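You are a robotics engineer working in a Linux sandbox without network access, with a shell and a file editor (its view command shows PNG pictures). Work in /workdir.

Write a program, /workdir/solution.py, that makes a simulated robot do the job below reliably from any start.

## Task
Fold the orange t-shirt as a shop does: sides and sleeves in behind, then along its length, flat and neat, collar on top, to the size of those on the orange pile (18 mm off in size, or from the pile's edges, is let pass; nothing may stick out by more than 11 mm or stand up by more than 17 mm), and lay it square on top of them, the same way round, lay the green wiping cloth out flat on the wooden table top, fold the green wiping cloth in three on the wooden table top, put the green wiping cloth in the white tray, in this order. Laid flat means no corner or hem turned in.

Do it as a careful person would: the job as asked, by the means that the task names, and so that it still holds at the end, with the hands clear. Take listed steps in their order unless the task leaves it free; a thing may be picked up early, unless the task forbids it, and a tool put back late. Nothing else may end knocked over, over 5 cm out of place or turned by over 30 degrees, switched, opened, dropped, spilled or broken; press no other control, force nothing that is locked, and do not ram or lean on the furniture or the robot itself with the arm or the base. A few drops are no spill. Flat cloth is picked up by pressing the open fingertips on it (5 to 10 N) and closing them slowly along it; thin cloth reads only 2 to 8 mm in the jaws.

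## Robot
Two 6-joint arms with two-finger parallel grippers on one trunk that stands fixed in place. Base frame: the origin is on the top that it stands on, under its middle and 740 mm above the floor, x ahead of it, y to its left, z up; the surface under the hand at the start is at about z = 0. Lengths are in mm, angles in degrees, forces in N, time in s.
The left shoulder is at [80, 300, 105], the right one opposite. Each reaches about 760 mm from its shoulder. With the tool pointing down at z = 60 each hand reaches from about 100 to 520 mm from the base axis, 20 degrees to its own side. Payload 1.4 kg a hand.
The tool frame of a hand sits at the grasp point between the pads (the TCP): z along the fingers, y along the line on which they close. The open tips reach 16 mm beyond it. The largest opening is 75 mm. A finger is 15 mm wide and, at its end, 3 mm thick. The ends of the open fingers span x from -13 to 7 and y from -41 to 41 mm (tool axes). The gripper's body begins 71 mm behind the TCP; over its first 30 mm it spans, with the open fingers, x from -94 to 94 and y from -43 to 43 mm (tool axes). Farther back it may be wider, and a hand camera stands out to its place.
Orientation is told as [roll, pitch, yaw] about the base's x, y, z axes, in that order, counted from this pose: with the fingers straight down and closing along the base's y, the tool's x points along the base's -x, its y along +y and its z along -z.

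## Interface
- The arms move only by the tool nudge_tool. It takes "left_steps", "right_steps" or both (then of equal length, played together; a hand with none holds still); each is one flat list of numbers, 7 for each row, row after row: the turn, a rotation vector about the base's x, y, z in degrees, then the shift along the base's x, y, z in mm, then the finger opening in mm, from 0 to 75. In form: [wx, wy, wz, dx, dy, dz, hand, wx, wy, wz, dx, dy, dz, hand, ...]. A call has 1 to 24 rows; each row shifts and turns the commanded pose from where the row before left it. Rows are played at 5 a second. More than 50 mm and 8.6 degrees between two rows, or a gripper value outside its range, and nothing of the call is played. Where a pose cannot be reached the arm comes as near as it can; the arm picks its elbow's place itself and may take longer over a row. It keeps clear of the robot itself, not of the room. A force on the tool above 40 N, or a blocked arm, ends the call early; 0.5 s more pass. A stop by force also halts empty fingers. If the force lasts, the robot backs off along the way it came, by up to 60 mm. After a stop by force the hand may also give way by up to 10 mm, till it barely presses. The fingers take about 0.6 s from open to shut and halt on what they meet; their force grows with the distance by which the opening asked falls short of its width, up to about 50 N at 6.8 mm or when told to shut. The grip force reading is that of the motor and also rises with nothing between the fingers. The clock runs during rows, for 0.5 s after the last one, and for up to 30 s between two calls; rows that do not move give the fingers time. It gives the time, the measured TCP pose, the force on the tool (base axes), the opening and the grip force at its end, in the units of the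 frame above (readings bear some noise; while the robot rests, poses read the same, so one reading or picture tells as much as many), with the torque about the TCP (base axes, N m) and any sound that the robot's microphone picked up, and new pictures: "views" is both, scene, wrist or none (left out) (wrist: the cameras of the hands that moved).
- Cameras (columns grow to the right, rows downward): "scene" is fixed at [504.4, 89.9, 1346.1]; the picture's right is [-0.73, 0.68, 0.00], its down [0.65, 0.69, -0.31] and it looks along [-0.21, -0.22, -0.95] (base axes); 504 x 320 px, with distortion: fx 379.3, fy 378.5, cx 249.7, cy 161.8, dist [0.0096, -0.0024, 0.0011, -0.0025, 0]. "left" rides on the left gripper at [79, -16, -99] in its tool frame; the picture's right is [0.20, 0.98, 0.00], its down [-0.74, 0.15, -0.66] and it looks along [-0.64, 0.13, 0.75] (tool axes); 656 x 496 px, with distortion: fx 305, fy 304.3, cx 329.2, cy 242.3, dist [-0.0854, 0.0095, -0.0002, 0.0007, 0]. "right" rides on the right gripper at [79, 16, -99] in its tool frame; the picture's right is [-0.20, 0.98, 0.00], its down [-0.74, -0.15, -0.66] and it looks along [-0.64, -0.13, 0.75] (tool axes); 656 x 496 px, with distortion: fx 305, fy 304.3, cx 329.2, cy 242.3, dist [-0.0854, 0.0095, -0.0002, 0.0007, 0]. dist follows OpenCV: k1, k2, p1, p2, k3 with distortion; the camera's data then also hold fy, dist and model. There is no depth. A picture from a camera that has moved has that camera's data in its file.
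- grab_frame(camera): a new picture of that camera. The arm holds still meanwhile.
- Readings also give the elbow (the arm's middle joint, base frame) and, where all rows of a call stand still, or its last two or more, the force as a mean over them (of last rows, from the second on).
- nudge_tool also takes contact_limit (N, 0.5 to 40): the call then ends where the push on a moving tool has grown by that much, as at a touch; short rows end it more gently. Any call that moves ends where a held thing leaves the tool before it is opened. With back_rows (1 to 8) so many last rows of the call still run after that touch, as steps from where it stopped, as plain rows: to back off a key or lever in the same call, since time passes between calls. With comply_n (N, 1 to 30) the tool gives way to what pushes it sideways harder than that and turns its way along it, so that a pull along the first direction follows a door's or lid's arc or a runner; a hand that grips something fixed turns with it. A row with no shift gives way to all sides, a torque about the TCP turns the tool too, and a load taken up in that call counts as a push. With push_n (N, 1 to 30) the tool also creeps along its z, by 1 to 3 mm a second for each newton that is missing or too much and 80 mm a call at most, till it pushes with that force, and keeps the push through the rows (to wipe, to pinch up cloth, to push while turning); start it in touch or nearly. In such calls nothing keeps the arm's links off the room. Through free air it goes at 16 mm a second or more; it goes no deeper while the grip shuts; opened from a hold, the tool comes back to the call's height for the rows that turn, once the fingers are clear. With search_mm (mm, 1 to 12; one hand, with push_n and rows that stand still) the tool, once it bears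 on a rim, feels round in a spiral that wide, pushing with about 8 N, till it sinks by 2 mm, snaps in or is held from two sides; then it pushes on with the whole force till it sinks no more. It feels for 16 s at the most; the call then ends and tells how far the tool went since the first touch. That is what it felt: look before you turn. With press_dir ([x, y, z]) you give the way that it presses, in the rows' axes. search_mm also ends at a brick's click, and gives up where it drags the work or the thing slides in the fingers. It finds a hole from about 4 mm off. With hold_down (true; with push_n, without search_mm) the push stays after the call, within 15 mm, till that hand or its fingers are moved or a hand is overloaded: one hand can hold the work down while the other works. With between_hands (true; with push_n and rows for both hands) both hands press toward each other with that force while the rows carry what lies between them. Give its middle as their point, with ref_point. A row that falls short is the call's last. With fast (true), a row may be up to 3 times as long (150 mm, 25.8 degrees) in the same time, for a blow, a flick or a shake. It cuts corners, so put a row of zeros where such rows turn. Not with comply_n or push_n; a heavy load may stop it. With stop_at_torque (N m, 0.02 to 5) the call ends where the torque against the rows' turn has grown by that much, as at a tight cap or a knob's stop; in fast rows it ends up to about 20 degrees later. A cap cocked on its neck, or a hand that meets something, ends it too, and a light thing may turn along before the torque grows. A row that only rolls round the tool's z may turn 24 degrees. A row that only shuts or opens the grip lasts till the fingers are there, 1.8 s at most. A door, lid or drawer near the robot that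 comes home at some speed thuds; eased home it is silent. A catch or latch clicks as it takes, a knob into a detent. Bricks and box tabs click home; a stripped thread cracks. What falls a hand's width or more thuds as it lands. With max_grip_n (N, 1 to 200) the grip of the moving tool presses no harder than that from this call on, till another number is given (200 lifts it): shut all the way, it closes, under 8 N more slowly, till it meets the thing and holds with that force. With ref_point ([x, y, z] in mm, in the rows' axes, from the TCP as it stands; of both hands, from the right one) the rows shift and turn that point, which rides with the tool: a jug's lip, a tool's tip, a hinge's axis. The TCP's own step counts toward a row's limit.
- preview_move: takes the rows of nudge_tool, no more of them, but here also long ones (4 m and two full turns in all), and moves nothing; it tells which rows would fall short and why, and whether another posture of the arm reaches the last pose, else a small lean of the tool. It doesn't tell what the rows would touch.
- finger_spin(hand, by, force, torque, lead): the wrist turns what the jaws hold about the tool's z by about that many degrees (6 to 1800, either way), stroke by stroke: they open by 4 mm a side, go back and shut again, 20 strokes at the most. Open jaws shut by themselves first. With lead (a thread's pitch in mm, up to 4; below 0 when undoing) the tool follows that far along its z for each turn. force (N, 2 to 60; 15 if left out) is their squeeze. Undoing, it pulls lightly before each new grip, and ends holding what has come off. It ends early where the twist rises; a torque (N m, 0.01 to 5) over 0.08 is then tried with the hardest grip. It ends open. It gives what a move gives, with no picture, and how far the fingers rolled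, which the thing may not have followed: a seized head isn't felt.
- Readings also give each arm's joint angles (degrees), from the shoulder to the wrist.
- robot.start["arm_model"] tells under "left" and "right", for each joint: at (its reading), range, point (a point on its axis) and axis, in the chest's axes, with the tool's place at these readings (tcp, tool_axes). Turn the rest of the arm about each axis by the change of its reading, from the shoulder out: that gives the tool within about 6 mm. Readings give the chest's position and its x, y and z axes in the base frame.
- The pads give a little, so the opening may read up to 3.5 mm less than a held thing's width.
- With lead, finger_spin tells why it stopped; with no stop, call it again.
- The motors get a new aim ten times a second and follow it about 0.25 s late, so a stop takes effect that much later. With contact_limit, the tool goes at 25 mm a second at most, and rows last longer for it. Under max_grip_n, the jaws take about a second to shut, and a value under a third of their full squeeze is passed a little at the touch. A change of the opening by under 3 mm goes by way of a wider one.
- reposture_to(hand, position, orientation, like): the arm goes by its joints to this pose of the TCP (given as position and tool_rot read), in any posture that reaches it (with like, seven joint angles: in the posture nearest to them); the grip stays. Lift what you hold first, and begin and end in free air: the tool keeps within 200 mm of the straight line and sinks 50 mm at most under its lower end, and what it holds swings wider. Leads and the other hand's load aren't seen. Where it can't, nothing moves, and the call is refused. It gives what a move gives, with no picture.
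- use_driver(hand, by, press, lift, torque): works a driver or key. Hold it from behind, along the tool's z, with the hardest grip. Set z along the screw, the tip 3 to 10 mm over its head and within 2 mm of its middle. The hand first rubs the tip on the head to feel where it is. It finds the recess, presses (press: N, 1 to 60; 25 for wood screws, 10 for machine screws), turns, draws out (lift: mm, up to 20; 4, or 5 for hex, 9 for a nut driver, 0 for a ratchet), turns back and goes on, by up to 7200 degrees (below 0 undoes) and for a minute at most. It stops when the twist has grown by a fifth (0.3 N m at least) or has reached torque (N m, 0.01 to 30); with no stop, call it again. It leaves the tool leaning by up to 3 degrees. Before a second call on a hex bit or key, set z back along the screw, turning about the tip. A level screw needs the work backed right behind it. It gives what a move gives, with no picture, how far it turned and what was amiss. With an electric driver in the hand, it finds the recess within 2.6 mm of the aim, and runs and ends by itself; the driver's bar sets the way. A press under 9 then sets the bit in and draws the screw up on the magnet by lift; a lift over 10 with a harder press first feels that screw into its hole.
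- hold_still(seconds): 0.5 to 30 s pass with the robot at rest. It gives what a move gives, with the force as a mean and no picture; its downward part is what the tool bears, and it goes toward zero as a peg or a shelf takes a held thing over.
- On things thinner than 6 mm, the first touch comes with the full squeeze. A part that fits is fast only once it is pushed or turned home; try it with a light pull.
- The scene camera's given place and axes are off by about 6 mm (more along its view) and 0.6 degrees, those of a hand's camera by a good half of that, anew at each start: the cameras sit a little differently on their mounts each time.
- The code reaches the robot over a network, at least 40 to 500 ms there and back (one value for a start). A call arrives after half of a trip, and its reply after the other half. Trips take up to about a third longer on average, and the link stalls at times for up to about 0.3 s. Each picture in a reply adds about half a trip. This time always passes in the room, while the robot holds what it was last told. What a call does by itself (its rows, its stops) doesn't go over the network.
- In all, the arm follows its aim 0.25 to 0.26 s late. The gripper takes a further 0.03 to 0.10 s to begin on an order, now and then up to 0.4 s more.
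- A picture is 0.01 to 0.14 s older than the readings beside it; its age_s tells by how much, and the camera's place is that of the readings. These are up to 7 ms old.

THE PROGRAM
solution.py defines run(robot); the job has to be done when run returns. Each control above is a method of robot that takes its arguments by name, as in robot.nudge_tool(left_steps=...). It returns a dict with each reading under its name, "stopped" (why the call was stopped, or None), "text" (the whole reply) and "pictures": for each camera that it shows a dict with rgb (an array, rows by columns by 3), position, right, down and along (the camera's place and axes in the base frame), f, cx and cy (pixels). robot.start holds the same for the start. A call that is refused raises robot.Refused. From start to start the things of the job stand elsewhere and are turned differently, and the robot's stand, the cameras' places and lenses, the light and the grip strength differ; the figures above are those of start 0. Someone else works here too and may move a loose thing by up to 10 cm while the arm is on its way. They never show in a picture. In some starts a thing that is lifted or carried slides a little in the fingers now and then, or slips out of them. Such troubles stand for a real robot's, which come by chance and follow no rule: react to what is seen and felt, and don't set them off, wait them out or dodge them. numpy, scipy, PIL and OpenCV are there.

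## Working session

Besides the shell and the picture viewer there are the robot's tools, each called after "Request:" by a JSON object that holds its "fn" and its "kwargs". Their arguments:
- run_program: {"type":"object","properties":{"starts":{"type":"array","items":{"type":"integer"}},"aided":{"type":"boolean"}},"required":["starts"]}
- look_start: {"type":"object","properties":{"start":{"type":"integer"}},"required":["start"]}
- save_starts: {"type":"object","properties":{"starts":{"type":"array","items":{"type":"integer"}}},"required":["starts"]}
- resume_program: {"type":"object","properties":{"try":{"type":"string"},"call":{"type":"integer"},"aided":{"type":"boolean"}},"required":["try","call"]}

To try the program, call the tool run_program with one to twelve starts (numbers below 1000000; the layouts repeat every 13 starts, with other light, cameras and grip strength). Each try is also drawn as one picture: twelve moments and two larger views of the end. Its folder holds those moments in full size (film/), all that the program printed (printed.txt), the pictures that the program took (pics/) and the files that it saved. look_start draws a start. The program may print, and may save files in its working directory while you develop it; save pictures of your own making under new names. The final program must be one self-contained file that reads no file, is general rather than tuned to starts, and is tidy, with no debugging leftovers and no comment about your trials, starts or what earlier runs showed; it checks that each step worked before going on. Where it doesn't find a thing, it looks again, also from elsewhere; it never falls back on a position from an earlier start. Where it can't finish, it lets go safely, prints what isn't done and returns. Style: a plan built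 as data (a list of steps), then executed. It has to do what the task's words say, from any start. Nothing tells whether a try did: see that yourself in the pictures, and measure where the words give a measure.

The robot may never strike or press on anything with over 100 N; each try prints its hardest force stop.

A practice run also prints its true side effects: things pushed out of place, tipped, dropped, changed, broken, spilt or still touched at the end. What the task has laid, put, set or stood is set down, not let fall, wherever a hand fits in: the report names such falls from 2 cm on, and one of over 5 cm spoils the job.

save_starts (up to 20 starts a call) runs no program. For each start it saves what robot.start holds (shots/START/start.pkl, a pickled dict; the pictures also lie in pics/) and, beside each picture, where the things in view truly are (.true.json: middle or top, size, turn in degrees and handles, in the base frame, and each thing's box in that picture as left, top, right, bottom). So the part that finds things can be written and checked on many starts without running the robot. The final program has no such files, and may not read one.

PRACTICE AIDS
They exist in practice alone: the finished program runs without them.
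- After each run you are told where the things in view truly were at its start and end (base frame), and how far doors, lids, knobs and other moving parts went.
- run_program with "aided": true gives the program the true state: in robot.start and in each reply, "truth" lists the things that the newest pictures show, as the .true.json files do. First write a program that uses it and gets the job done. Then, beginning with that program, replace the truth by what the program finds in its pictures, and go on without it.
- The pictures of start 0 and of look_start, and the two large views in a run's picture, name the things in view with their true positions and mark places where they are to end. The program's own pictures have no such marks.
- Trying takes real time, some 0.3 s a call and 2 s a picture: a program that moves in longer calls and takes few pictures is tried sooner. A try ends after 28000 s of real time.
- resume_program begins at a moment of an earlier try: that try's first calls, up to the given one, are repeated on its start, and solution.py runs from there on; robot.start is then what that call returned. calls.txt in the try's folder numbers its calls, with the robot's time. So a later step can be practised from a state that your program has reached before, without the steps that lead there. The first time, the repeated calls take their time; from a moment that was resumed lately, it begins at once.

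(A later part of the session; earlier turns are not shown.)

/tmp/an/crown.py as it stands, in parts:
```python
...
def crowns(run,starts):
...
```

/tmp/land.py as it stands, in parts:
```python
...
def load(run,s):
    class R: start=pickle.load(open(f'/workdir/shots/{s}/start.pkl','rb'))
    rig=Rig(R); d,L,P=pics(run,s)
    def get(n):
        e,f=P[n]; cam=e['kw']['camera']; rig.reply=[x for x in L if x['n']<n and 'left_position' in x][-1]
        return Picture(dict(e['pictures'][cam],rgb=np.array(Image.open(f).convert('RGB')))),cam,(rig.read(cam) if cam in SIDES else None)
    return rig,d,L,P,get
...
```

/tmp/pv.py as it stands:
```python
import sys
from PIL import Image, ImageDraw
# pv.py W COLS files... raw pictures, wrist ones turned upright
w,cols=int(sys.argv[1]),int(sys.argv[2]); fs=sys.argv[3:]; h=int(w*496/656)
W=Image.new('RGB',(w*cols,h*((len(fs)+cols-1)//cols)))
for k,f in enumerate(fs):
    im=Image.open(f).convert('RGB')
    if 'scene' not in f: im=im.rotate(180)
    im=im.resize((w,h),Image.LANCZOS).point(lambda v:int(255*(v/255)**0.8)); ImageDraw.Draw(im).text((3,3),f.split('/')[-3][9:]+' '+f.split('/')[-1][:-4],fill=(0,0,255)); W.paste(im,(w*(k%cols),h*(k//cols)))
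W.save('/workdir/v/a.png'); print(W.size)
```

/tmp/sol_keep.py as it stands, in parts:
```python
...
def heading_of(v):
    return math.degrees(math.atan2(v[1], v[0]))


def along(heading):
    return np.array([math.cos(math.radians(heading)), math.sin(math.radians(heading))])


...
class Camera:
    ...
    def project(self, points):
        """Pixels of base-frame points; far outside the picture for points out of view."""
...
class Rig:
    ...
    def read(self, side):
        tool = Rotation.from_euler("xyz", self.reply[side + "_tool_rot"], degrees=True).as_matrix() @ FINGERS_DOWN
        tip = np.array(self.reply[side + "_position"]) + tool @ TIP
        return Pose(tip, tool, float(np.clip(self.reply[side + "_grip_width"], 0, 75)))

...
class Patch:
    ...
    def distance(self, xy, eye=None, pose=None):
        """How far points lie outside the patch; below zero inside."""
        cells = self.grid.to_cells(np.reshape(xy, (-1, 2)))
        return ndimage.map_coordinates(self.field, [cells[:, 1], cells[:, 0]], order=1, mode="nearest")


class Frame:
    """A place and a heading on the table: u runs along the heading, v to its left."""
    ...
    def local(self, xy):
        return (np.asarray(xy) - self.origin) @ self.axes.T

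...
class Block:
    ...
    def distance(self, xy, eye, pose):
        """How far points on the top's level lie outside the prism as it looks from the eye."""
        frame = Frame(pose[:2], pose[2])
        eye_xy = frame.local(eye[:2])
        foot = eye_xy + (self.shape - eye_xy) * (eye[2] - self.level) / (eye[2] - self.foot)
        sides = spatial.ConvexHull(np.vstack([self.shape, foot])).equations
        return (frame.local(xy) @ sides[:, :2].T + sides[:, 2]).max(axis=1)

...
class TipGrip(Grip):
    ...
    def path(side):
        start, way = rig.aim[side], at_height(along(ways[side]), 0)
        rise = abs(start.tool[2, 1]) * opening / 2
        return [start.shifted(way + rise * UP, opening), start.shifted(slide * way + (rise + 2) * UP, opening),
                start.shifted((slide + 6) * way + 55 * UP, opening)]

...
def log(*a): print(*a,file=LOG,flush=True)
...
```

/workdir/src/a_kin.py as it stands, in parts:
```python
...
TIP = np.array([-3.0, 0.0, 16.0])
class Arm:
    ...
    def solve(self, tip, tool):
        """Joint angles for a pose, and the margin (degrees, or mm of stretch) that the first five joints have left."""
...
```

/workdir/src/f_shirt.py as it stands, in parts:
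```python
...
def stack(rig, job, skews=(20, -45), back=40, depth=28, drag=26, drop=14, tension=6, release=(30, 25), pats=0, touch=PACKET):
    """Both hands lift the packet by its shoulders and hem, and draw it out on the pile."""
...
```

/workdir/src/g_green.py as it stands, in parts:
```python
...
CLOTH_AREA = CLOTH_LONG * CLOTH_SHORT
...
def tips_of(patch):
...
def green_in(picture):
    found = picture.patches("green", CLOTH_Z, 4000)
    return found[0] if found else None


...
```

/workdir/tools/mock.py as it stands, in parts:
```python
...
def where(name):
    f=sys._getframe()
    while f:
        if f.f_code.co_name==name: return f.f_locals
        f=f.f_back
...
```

View /workdir/v/a.png

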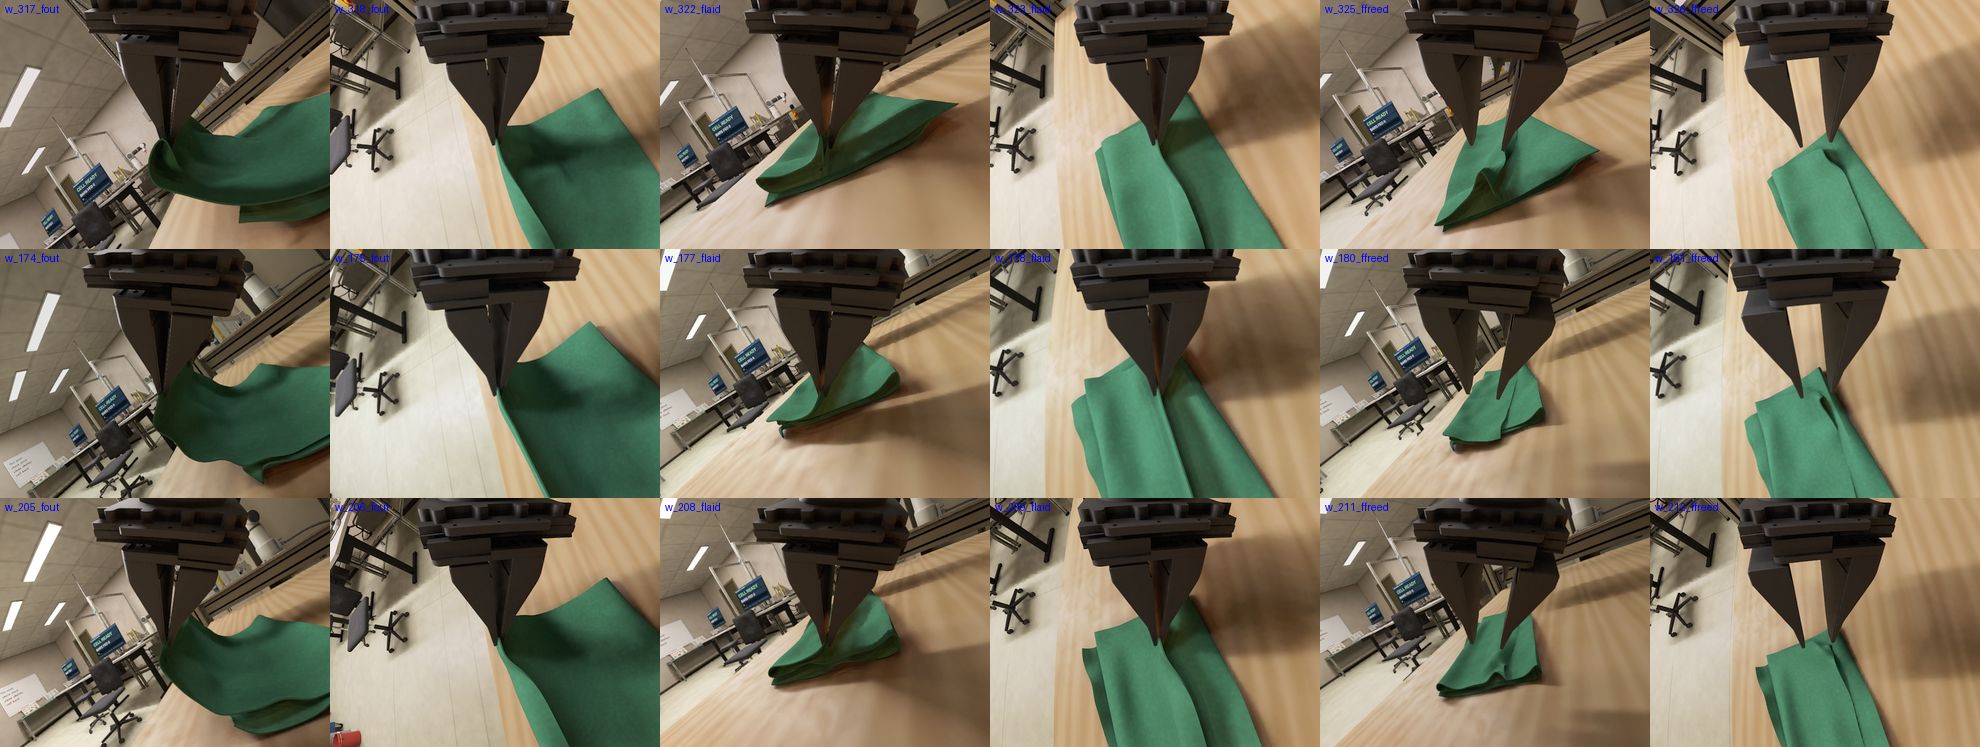

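```bash
cd /workdir; sed -n 55,165p src/a_kin.py; python3 - <<'E'
import sys; sys.path.insert(0,'/tmp')
from land import *
for s in (0,3,10):
    rig,d,L,P,get=load('023',s)
    for e in L:
        if 'out of reach' in e.get('text',''):
            print(s,e['n'],e['right_joint angles'],[l for l in e['text'].splitlines() if 'out of reach' in l][0][-120:])
            prev=[x for x in L if x['n']==e['n']-1][0]; tip,tool,_=prev['aim']['right']; tcp=tip-tool@TIP
            for r in np.reshape(e['kw']['right_steps'],(-1,7)):
                tool=Rotation.from_rotvec(r[:3],degrees=True).as_matrix()@tool; tcp=tcp+r[3:6]; q,m=rig.arms['right'].solve(tcp+tool@TIP,tool)
                if m<12: print('  ',(tcp+tool@TIP).round(),q.round(),round(m))
print(R if 0 else '', [j['range'] for j in pickle.load(open('/workdir/shots/0/start.pkl','rb'))['arm_model']['right']['joints']])
E
```

```text
# -------------------------------------------------------------- kinematics

TIP = np.array([-3.0, 0.0, 16.0])


class Arm:
    """Closed-form model of one arm. Poses are those of the point between the fingertips."""

    JOINTS = (0, 1, 3, 4, 5, 6)
    STIFFNESS = np.array([80.0, 80.0, 80.0, 10.0, 10.0, 10.0])

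    def __init__(self, side, start):
        model = start["arm_model"][side]
        points = np.array(model["point"]) + np.array(start["chest position"])
        axes = np.array(model["tool_axes"]).T
        self.mirror = np.diag([1.0, -1.0 if side == "left" else 1.0, 1.0])
        self.base = np.array([points[0][0], points[0][1], points[1][2]])
        self.offset = np.linalg.norm(points[1][:2] - points[0][:2])
        self.upper = np.linalg.norm(points[3] - points[1])
        self.fore = np.linalg.norm(points[4] - points[3])
        fore = points[4] - points[3]
        self.crook = model["at"][1] + model["at"][3] - math.degrees(math.atan2(np.hypot(*fore[:2]), fore[2]))
        wrist = points[6] + axes[:, 2] * ((points[5] - points[6]) @ axes[:, 2])
        self.link = np.linalg.norm(wrist - points[4])
        tcp = np.array(model["tcp"]) + np.array(start["chest position"])
        self.hand = axes.T @ (tcp - wrist) * [1, 0, 1] + TIP
        self.limits = np.array([model["range"][j] for j in self.JOINTS], float)

    def frames(self, q):
        """Points on the six joint axes, the axes, the tip and the tool's axes."""
        a1, a2, a3, a4, a5, a6 = np.radians(q)
        out = np.array([math.cos(a1), math.sin(a1), 0.0])
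        across = np.array([-math.sin(a1), math.cos(a1), 0.0])
        ray = lambda angle: math.sin(angle) * out + math.cos(angle) * UP
        shoulder = self.offset * out
        elbow = shoulder + self.upper * ray(a2)
        knuckle = elbow + self.fore * ray(a2 + a3 - math.radians(self.crook))
        wrist = knuckle + self.link * ray(a2 + a3 + a4)
        z = math.sin(a5) * ray(a2 + a3 + a4) + math.cos(a5) * across
        hinge = ray(a2 + a3 + a4 + math.pi / 2)
        x = math.cos(a6) * hinge + math.sin(a6) * np.cross(z, hinge)
        m = self.mirror
        tool = np.column_stack([m @ x, np.cross(m @ z, m @ x), m @ z])
        points = np.array([0 * UP, shoulder, elbow, knuckle, wrist, wrist]) @ m + self.base
        axes = np.array([UP, across, across, across, hinge, z]) @ m * m[1, 1]
        return points, axes, points[4] + tool @ self.hand, tool

    def solve(self, tip, tool):
        """Joint angles for a pose, and the margin (degrees, or mm of stretch) that the first five joints have left."""
        m = self.mirror
        wrist = m @ (tip - tool @ self.hand - self.base)
        x, z = m @ tool[:, 0], m @ tool[:, 2]
        a1 = math.atan2(wrist[1], wrist[0])
        out = np.array([math.cos(a1), math.sin(a1), 0.0])
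        across = np.array([-math.sin(a1), math.cos(a1), 0.0])
        pitch = math.atan2(z @ out, z[2]) % (2 * math.pi)
        a5 = math.acos(np.clip(z @ across, -1, 1))
        hinge = math.cos(pitch) * out - math.sin(pitch) * UP
        a6 = math.atan2(x @ np.cross(z, hinge), x @ hinge)
        r = wrist @ out - self.link * math.sin(pitch) - self.offset
        h = wrist[2] - self.link * math.cos(pitch)
        span = math.hypot(r, h)
        bend = math.acos(np.clip((span ** 2 - self.upper ** 2 - self.fore ** 2) / (2 * self.upper * self.fore), -1, 1))
        a2 = math.atan2(r, h) - math.atan2(self.fore * math.sin(bend), self.upper + self.fore * math.cos(bend))
        a3 = bend + math.radians(self.crook)
        q = np.degrees([a1, a2, a3, pitch - a2 - a3, a5, a6])
        room = np.minimum(q - self.limits[:, 0], self.limits[:, 1] - q)
        return q, min(room[:5].min(), self.upper + self.fore - span)

    def jacobian(self, q):
        points, axes, tip, _ = self.frames(q)
        return np.vstack([np.cross(axes, tip - points).T / 1000, axes.T])

    def pushing(self, tip, tool, force):
        """The pose to command so that the soft joints, held at the given pose, push with `force`."""
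        q, _ = self.solve(tip, tool)
        torque = self.jacobian(q)[:3].T @ force
        return self.frames(q + np.degrees(torque / self.STIFFNESS))[2:]

    def easy_lean(self, tip, heading, roll=0.0, least=0.0, most=90.0, margin=8.0):
        """The smallest lean from `least` on at which the pose is reached with a margin, else the best one."""
        leans = np.arange(least, most + 0.1, 2.0)
        margins = np.array([self.solve(tip, tool_axes(heading, lean, roll))[1] for lean in leans])
        return leans[np.argmax(np.minimum(margins, margin))]

    def eased(self, tip, tool, margin=6.0):
        """The tool's axes, tilted away from the shoulder no more than the arm needs to get there."""
        hand, ray, best, most = unit(tool @ self.hand), unit(tip - self.base), tool, -math.inf
        for tilt in np.arange(0, math.degrees(math.acos(min(hand @ ray, 1))) + 1, 1.5):
            tilted = turn(np.cross(hand, ray), tilt) @ tool
            if tilt and (tip - tilted @ self.hand - self.base)[:2] @ unit(ray[:2]) < 60:
                break
            room = self.solve(tip, tilted)[1]
            if room >= margin:
                return tilted
            if room > most:
                best, most = tilted, room
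        return best

    def nearest(self, tip, tool, margin=2.5):
        """The pose itself if it is within reach, else one close to it that is."""
        tool = self.eased(tip, tool, margin)
        q, room = self.solve(tip, tool)
        low, high = self.limits[:, 0] + margin, self.limits[:, 1] - margin
        if room >= margin and low[5] <= q[5] <= high[5]:
            return tip, tool
        low[2] = self.crook + 11
        return self.frames(np.clip(q, low, high))[2:]

    def outward(self, point):
        return heading_of(np.asarray(point)[:2] - self.base[:2])
0 166 [-65.1, -28.3, 0.0, 86.4, 84.6, 27.9, 47.5] hed as far as the arm can: row 12 (row 12: joint 4 at its end (1 is at the shoulder); short by 31.0 mm and 12.0 degrees)
   [ 344. -322.  413.] [-38. -13.  69.  81.  43.  70.] 7
   [ 342. -309.  445.] [-37. -13.  64.  81.  42.  76.] 7
   [ 342. -309.  445.] [-37. -13.  64.  81.  42.  76.] 7
   [ 343. -312.  381.] [-35. -15.  75.  81.  48.  68.] 7
   [ 343. -312.  381.] [-35. -15.  75.  81.  48.  68.] 7
   [ 343. -315.  402.] [-36. -14.  71.  82.  46.  70.] 6
   [ 343. -315.  402.] [-36. -14.  71.  82.  46.  70.] 6
   [ 343. -316.  381.] [-35. -14.  75.  81.  48.  68.] 7
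   [ 343. -316.  381.] [-35. -14.  75.  81.  48.  68.] 7
   [ 307. -323.  381.] [-45. -21.  80.  85.  42.  62.] 3
   [ 271. -330.  381.] [-65. -32.  93.  85.  26.  53.] 3
   [ 272. -381.  396.] [-68. -22.  77.  89.  33.  38.] -1
   [ 272. -433.  411.] [-69. -15.  65.  86.  41.  28.] 2
   [ 272. -433.  411.] [-69. -15.  65.  86.  41.  28.] 2
3 243 [-67.4, -21.0, 0.0, 78.9, 89.7, 33.2, 42.5] ched as far as the arm can: row 12 (row 12: joint 4 at its end (1 is at the shoulder); short by 20.0 mm and 6.0 degrees)
   [ 344. -370.  422.] [-48. -10.  66.  81.  40.  68.] 7
   [ 343. -353.  463.] [-47. -11.  61.  79.  38.  77.] 9
   [ 343. -353.  463.] [-47. -11.  61.  79.  38.  77.] 9
   [ 343. -355.  422.] [-45. -12.  67.  81.  41.  70.] 7
   [ 343. -357.  381.] [-44. -12.  74.  81.  45.  65.] 7
   [ 343. -357.  381.] [-44. -12.  74.  81.  45.  65.] 7
   [ 343. -361.  408.] [-46. -12.  70.  80.  42.  68.] 8
   [ 343. -361.  408.] [-46. -12.  70.  80.  42.  68.] 8
   [ 343. -362.  381.] [-45. -12.  73.  82.  45.  64.] 6
   [ 343. -362.  381.] [-45. -12.  73.  82.  45.  64.] 6
   [ 289. -368.  381.] [-61. -23.  84.  85.  35.  55.] 3
   [ 266. -412.  387.] [-73. -19.  77.  88.  34.  36.] 0
   [ 244. -455.  394.] [-83. -18.  75.  85.  31.  21.] 3
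   [ 244. -455.  394.] [-83. -18.  75.  85.  31.  21.] 3
10 75 [-69.5, -23.7, 0.0, 84.0, 89.9, 26.4, 35.0] ched as far as the arm can: row 14 (row 14: joint 4 at its end (1 is at the shoulder); short by 10.0 mm and 3.0 degrees)
   [ 349. -328.  429.] [-40. -10.  65.  82.  39.  69.] 6
   [ 346. -313.  477.] [-39. -10.  57.  80.  37.  79.] 8
   [ 346. -313.  477.] [-39. -10.  57.  80.  37.  79.] 8
   [ 346. -315.  429.] [-38. -11.  66.  82.  40.  71.] 6
   [ 347. -318.  381.] [-36. -13.  74.  81.  45.  65.] 7
   [ 347. -318.  381.] [-36. -13.  74.  81.  45.  65.] 7
   [ 347. -321.  403.] [-38. -12.  71.  81.  42.  67.] 7
   [ 348. -325.  424.] [-40. -12.  68.  79.  40.  70.] 9
   [ 348. -325.  424.] [-40. -12.  68.  79.  40.  70.] 9
   [ 349. -328.  381.] [-38. -13.  75.  80.  44.  64.] 8
   [ 349. -328.  381.] [-38. -13.  75.  80.  44.  64.] 8
   [ 313. -337.  381.] [-47. -18.  78.  85.  40.  57.] 3
   [ 278. -346.  381.] [-65. -28.  91.  84.  27.  50.] 4
   [ 269. -389.  386.] [-72. -22.  82.  88.  28.  32.] 0
   [ 260. -432.  391.] [-77. -18.  76.  86.  29.  19.] 2
   [ 260. -432.  391.] [-77. -18.  76.  86.  29.  19.] 2Traceback (most recent call last):
  File "<stdin>", line 12, in <module>
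KeyError: 'joints'
```

```bash
cd /workdir; cat > /tmp/an/crown3.py <<'E'
exec(open('/tmp/an/crown.py').read().split("if __name__")[0])
def hem(picture, cloth, start, heading):
    """How clearly a thin dark line runs over the cloth from near a point in about that direction."""
    shade=np.log(cv2.GaussianBlur(picture.rgb[...,1].astype(np.float32),(0,0),0.6)+6)
    best=-1
    for turn_ in np.arange(-20,21,2.0):
        f=Frame(start,heading+turn_); us,vs=np.meshgrid(np.arange(18,110,2.0),np.arange(-20,21,1.5))
        xy=f.origin+np.stack([us,vs],-1)@f.axes
        px=picture.project(np.column_stack([xy.reshape(-1,2),np.full(us.size,3.0)]))
        g=ndimage.map_coordinates(shade,[px[:,1],px[:,0]],order=1).reshape(us.shape)
        g=ndimage.uniform_filter1d(g,7,axis=1)
        ok=(cloth.distance(xy).reshape(us.shape)<-5)
        dip=np.minimum(g[:-8],g[8:])-g[4:-4]; dip=np.where(ok[:-8]&ok[8:],dip,0)
        best=max(best,np.percentile(dip,40,axis=1).max())
    return best
cells=[]
for c in crowns('023',range(12)):
    pic,_,_=c['get'](c['n']); cloth=green_in(pic); held=c['held']
    C=np.array(c['T']['own_corners'])[:,:2]
    other=cloth.outline[np.argmax(cloth.outline@along(-50))]; line=Frame(held,heading_of(other-held))
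    tips=[t for t in tips_of(cloth) if line.local(t.xy)[1]<-60]; tips.sort(key=lambda t:line.local(t.xy)[0])
    txt=f"{c['s']} {c['n']} area {cloth.area/CLOTH_AREA:.2f} after {c['after']} "+str([(line.local(t.xy).round().tolist(),round(t.square,1)) for t in tips])
    if len(tips)>=2:
        a,b=tips[0].xy,tips[-1].xy; base=Frame(a,heading_of(b-a)); loc=base.local(cloth.outline)
        k=[np.argmin(np.linalg.norm(cloth.outline-p,axis=1)) for p in (a,b)]; n=len(loc)
        idx=np.arange(k[0],k[0]+(k[1]-k[0])%n)%n
        if len(idx)>n/2: idx=np.arange(k[1],k[1]+(k[0]-k[1])%n)%n
        j=idx[np.argmax(loc[idx,1])]; notch=cloth.outline[j]
        sc=[hem(pic,cloth,notch,heading_of(notch-p)) for p in (a,b)]
        took='-' if c['took'] is None else 'SG'[int(np.linalg.norm(c['took']-b)<np.linalg.norm(c['took']-a))]
        txt+=f" notch {loc[j,1]:.0f} S {1000*sc[0]:.0f} G {1000*sc[1]:.0f} took {took}"
    print(txt)
E
python3 /tmp/an/crown3.py
```

```text
0 156 area 0.56 after 0.27 [([44.0, -170.0], 0.7)]
0 212 area 0.49 after 0.83 [([285.0, -188.0], 0.0)]
1 36 area 0.51 after 0.76 [([98.0, -170.0], 0.7), ([267.0, -161.0], 0.6)] notch 46 S 37 G 26 took S
1 314 area 0.49 after 0.72 [([25.0, -62.0], 1.0), ([74.0, -159.0], 0.0), ([287.0, -174.0], 0.3)] notch 0 S 0 G 0 took G
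2 37 area 0.56 after 0.99 [([81.0, -183.0], 0.0), ([255.0, -158.0], 0.6)] notch 47 S 49 G 13 took S
2 213 area 0.30 after 0.21 [([9.0, -70.0], 0.1), ([38.0, -118.0], 0.6), ([228.0, -76.0], 0.2)] notch 57 S 27 G 0 took G
2 366 area 0.24 after 0.29 [([28.0, -80.0], 0.0)]
3 54 area 0.48 after 0.68 [([16.0, -134.0], 1.0), ([248.0, -162.0], 1.0)] notch 47 S -1 G 18 took G
3 134 area 0.72 after 0.46 [([-63.0, -81.0], 0.7), ([284.0, -195.0], 0.1)] notch -0 S 0 G 0 took G
3 151 area 0.42 after 0.38 [([12.0, -84.0], 0.6), ([282.0, -150.0], 1.0)] notch 48 S 10 G 32 took G
3 192 area 0.55 after 0.91 [([103.0, -175.0], 1.0), ([313.0, -146.0], 0.0)] notch 36 S 10 G 0 took S
4 80 area 0.36 after 0.83 [([-7.0, -63.0], 0.0), ([59.0, -156.0], 0.0)] notch -0 S 0 G 0 took G
5 55 area 0.52 after 0.43 [([28.0, -73.0], 1.0), ([93.0, -174.0], 0.2), ([278.0, -189.0], 0.7)] notch 5 S 0 G 3 took G
5 116 area 0.39 after 0.74 [([133.0, -149.0], 0.3), ([305.0, -84.0], 0.7)] notch 37 S 0 G 2 took S
5 278 area 0.55 after 0.8 [([261.0, -189.0], 0.0)]
6 54 area 0.50 after 0.39 [([34.0, -156.0], 0.3), ([234.0, -133.0], 0.0)] notch 27 S 0 G 21 took S
6 179 area 0.57 after 0.41 [([74.0, -143.0], 0.9), ([270.0, -187.0], 0.1)] notch 41 S -0 G 49 took S
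6 247 area 0.55 after 0.43 [([81.0, -167.0], 0.9), ([250.0, -201.0], 0.4)] notch 43 S -4 G 17 took S
6 310 area 0.52 after 0.55 [([54.0, -177.0], 0.9), ([265.0, -153.0], 0.0)] notch 34 S 0 G 32 took S
7 48 area 0.51 after 0.42 [([18.0, -61.0], 0.9), ([73.0, -151.0], 0.0), ([271.0, -185.0], 0.1)] notch 3 S 0 G 4 took G
7 151 area 0.45 after 0.4 [([13.0, -68.0], 0.9), ([35.0, -110.0], 0.0), ([258.0, -186.0], 0.0)] notch 0 S 0 G 0 took G
7 241 area 0.43 after 0.35 [([26.0, -110.0], 0.4), ([300.0, -155.0], 1.0)] notch 40 S 14 G 0 took G
7 314 area 0.53 after 0.76 [([123.0, -101.0], 0.0), ([283.0, -188.0], 0.6)] notch 10 S 0 G 0 took G
8 36 area 0.29 after 0.36 []
8 86 area 0.48 after 0.34 [([44.0, -120.0], 0.9)]
8 152 area 0.43 after 0.69 [([234.0, -177.0], 0.0)]
8 227 area 0.43 after 0.8 [([112.0, -160.0], 0.0)]
9 63 area 0.45 after 0.51 [([38.0, -120.0], 0.3), ([249.0, -109.0], 0.0)] notch 21 S 0 G 17 took -
9 135 area 0.56 after 0.44 [([110.0, -172.0], 0.0), ([265.0, -163.0], 0.7)] notch 43 S 10 G 4 took G
9 197 area 0.54 after 0.42 [([65.0, -159.0], 0.0), ([284.0, -137.0], 0.0)] notch 30 S 24 G 0 took G
10 48 area 0.57 after 0.77 [([76.0, -177.0], 0.7), ([275.0, -163.0], 0.5)] notch 45 S 13 G 1 took S
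10 126 area 0.52 after 0.43 [([53.0, -144.0], 0.4), ([276.0, -138.0], 0.2)] notch 39 S 0 G 40 took S
10 188 area 0.29 after 0.35 [([301.0, -76.0], 0.0)]
10 239 area 0.45 after 0.67 [([266.0, -166.0], 0.2)]
11 55 area 0.51 after 0.42 [([57.0, -107.0], 0.1), ([105.0, -165.0], 0.0), ([286.0, -186.0], 0.7)] notch 21 S 0 G 3 took G
11 93 area 0.26 after 0.25 [([237.0, -80.0], 0.0)]
11 184 area 0.33 after 0.79 [([33.0, -79.0], 1.0), ([93.0, -158.0], 0.0)] notch -0 S 0 G 0 took G
```

```bash
cd /workdir; for s in 2 1; do grep -A24 -m1 "STEP fold the green" runs/023_start$s/log.txt | grep -E "^ ?[0-9]+ (held|carry|settled|free)|^lay|^edge" | cut -c1-200; done; python3 /tmp/pv.py 330 6 $(for s in 2 1; do ls runs/023_start$s/w_*_f{out,laid,freed}.png | sort; done)
```

```text
edge left TipGrip [ 252.7 -166.2] [ 252.2 -165.1] bite 33.0 head -86 tilt (18, 0) normal 184 fit 1.0 [-0.8 36.6 -4.8  1.8  3.1 -1.5]
edge right TipGrip [ 288.7 -351.6] [ 288.7 -353.1] bite 32.0 head -78 tilt (0, 0) normal -168 fit 0.99 [-5.8 -9.2 -1.8 -2.   0.4  3.5]
 67 held     t=107.8 |l [ 280.5 -193.1   14.6] err[-5.5  6.5 -0.4] rot[ 0.1  0.5 -0. ] F[-1.1 -0.8  2. ] w2.9 |r [ 321.7 -338.2    6. ] err[-4.1 -0.7 -5.2] rot[-0.4  0.9 -0.3] F[ 1.3 -0.2 -1.1] w2.5 
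lay slant 0 width 144 {'left': array([-86.,  12.]), 'right': array([-78.,   5.])}
 68 carry    t=112.3 |l [ 630.9 -119.4  111.1] err[-3.5  4.   3.2] rot[-0.7  0.1 -0.8] F[-3.9  1.7 -1.1] w2.9 |r [ 672.  -267.8  111.5] err[-5.   3.1  3.6] rot[0.5 1.  0.7] F[-1.9  1.1 -0.7] w2.5 
 72 carry    t=115.4 |l [ 541.6 -137.    32.6] err[4.  6.2 5.4] rot[-0.7 -0.8 -0.5] F[ 0.3  0.4 -0.4] w2.9 |r [ 579.6 -287.1   19.3] err[-0.7  3.6 -7.9] rot[ 0.1  1.  -0.3] F[ 3.4 -0.6 -1.3] w2.5 
 73 settled  t=116.2 |l [ 539.4 -138.5   32.8] err[6.8 5.7 5.7] rot[-0.6 -1.1 -0.4] F[ 2.9 -3.   1.4] w2.6 |r [ 579.5 -287.1   19.1] err[-0.8  3.5 -8.1] rot[ 0.1  1.1 -0.2] F[1.3 0.2 0.1] w2.5 
 74 settled  t=117.0 |l [ 536.5 -138.2   32.7] err[6.5 6.6 5.5] rot[-0.5 -1.1 -0.5] F[ 3.4 -3.7  2.2] w2.6 |r [ 579.5 -287.1   19.1] err[-0.8  3.5 -8.1] rot[ 0.1  1.1 -0.2] F[ 1.9  0.  -0.1] w2.5 
 77 free     t=119.5 |l [ 500.7 -123.9   69.7] err[  0.1  11.  -12.5] rot[ 1.1  1.2 -0.4] F[-0.1  0.  -0.9] w23.6 |r [ 556.1 -309.9   70.7] err[ -1.    1.3 -11.4] rot[ 0.   1.6 -0.2] F[-0.6  0.9 -1. ]
edge left TipGrip [ 257.5 -186.5] [ 253.6 -184.8] bite 39.0 head -87 tilt (21, 0) normal 183 fit 0.99 [11.7  6.7 -6.  -0.1  5.8  0.1]
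edge right TipGrip [ 279.3 -370.5] [ 279.9 -370.6] bite 34.0 head -82 tilt (0, 0) normal -172 fit 1.0 [ -0.7 -12.3  -1.5   0.3   0.2  -0.6]
106 held     t=179.6 |l [ 277.9 -192.    18.3] err[-3.  -2.2  3.5] rot[-0.3  0.3 -0.2] F[-0.1 -3.   1.4] w2.9 |r [ 313.3 -350.7   10.3] err[-1.1  3.2 -0.8] rot[ 0.7 -0.2  0.2] F[-1.1  0.5 -0.1] w1.8 
lay slant 0 width 167 {'left': array([-87.,   9.]), 'right': array([-82.,   4.])}
107 carry    t=184.1 |l [ 617.8 -131.8  104.5] err[-7.  -1.3  2.6] rot[-0.4  0.2 -0.1] F[-3.7  2.8 -0.8] w2.9 |r [ 654.1 -302.   103.6] err[-6.1  2.4  1.7] rot[0.8 0.8 0.7] F[-3.7  0.6 -1. ] w1.8 
111 carry    t=187.3 |l [ 537.6 -144.6   25. ] err[ 4.   0.3 -2.7] rot[-0.1 -0.3  0. ] F[ 2.9 -4.7 -0.5] w2.9 |r [ 569.1 -315.2   19. ] err[ 0.1  3.5 -8.6] rot[0.5 1.2 0.1] F[ 2.9 -0.3 -0.4] w1.8 
112 settled  t=188.2 |l [ 534.7 -146.5   24.8] err[ 4.9 -1.  -2.8] rot[-0.1 -0.2 -0.1] F[ 2.7 -2.8  0.1] w2.9 |r [ 568.2 -315.4   19.8] err[-0.3  3.4 -7.8] rot[0.5 1.2 0.1] F[ 1.4  0.2 -0.2] w1.8 
115 free     t=190.7 |l [ 502.2 -132.4   74.5] err[ 1.3  2.  -8.1] rot[ 0.8  0.9 -0.2] F[ 0.9  0.8 -0.7] w23.6 |r [ 543.9 -336.    70.8] err[ -0.5   2.3 -11.8] rot[ 0.   1.3 -0.3] F[ 0.1  0.5 -1.1] w2
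(1980, 498)
```

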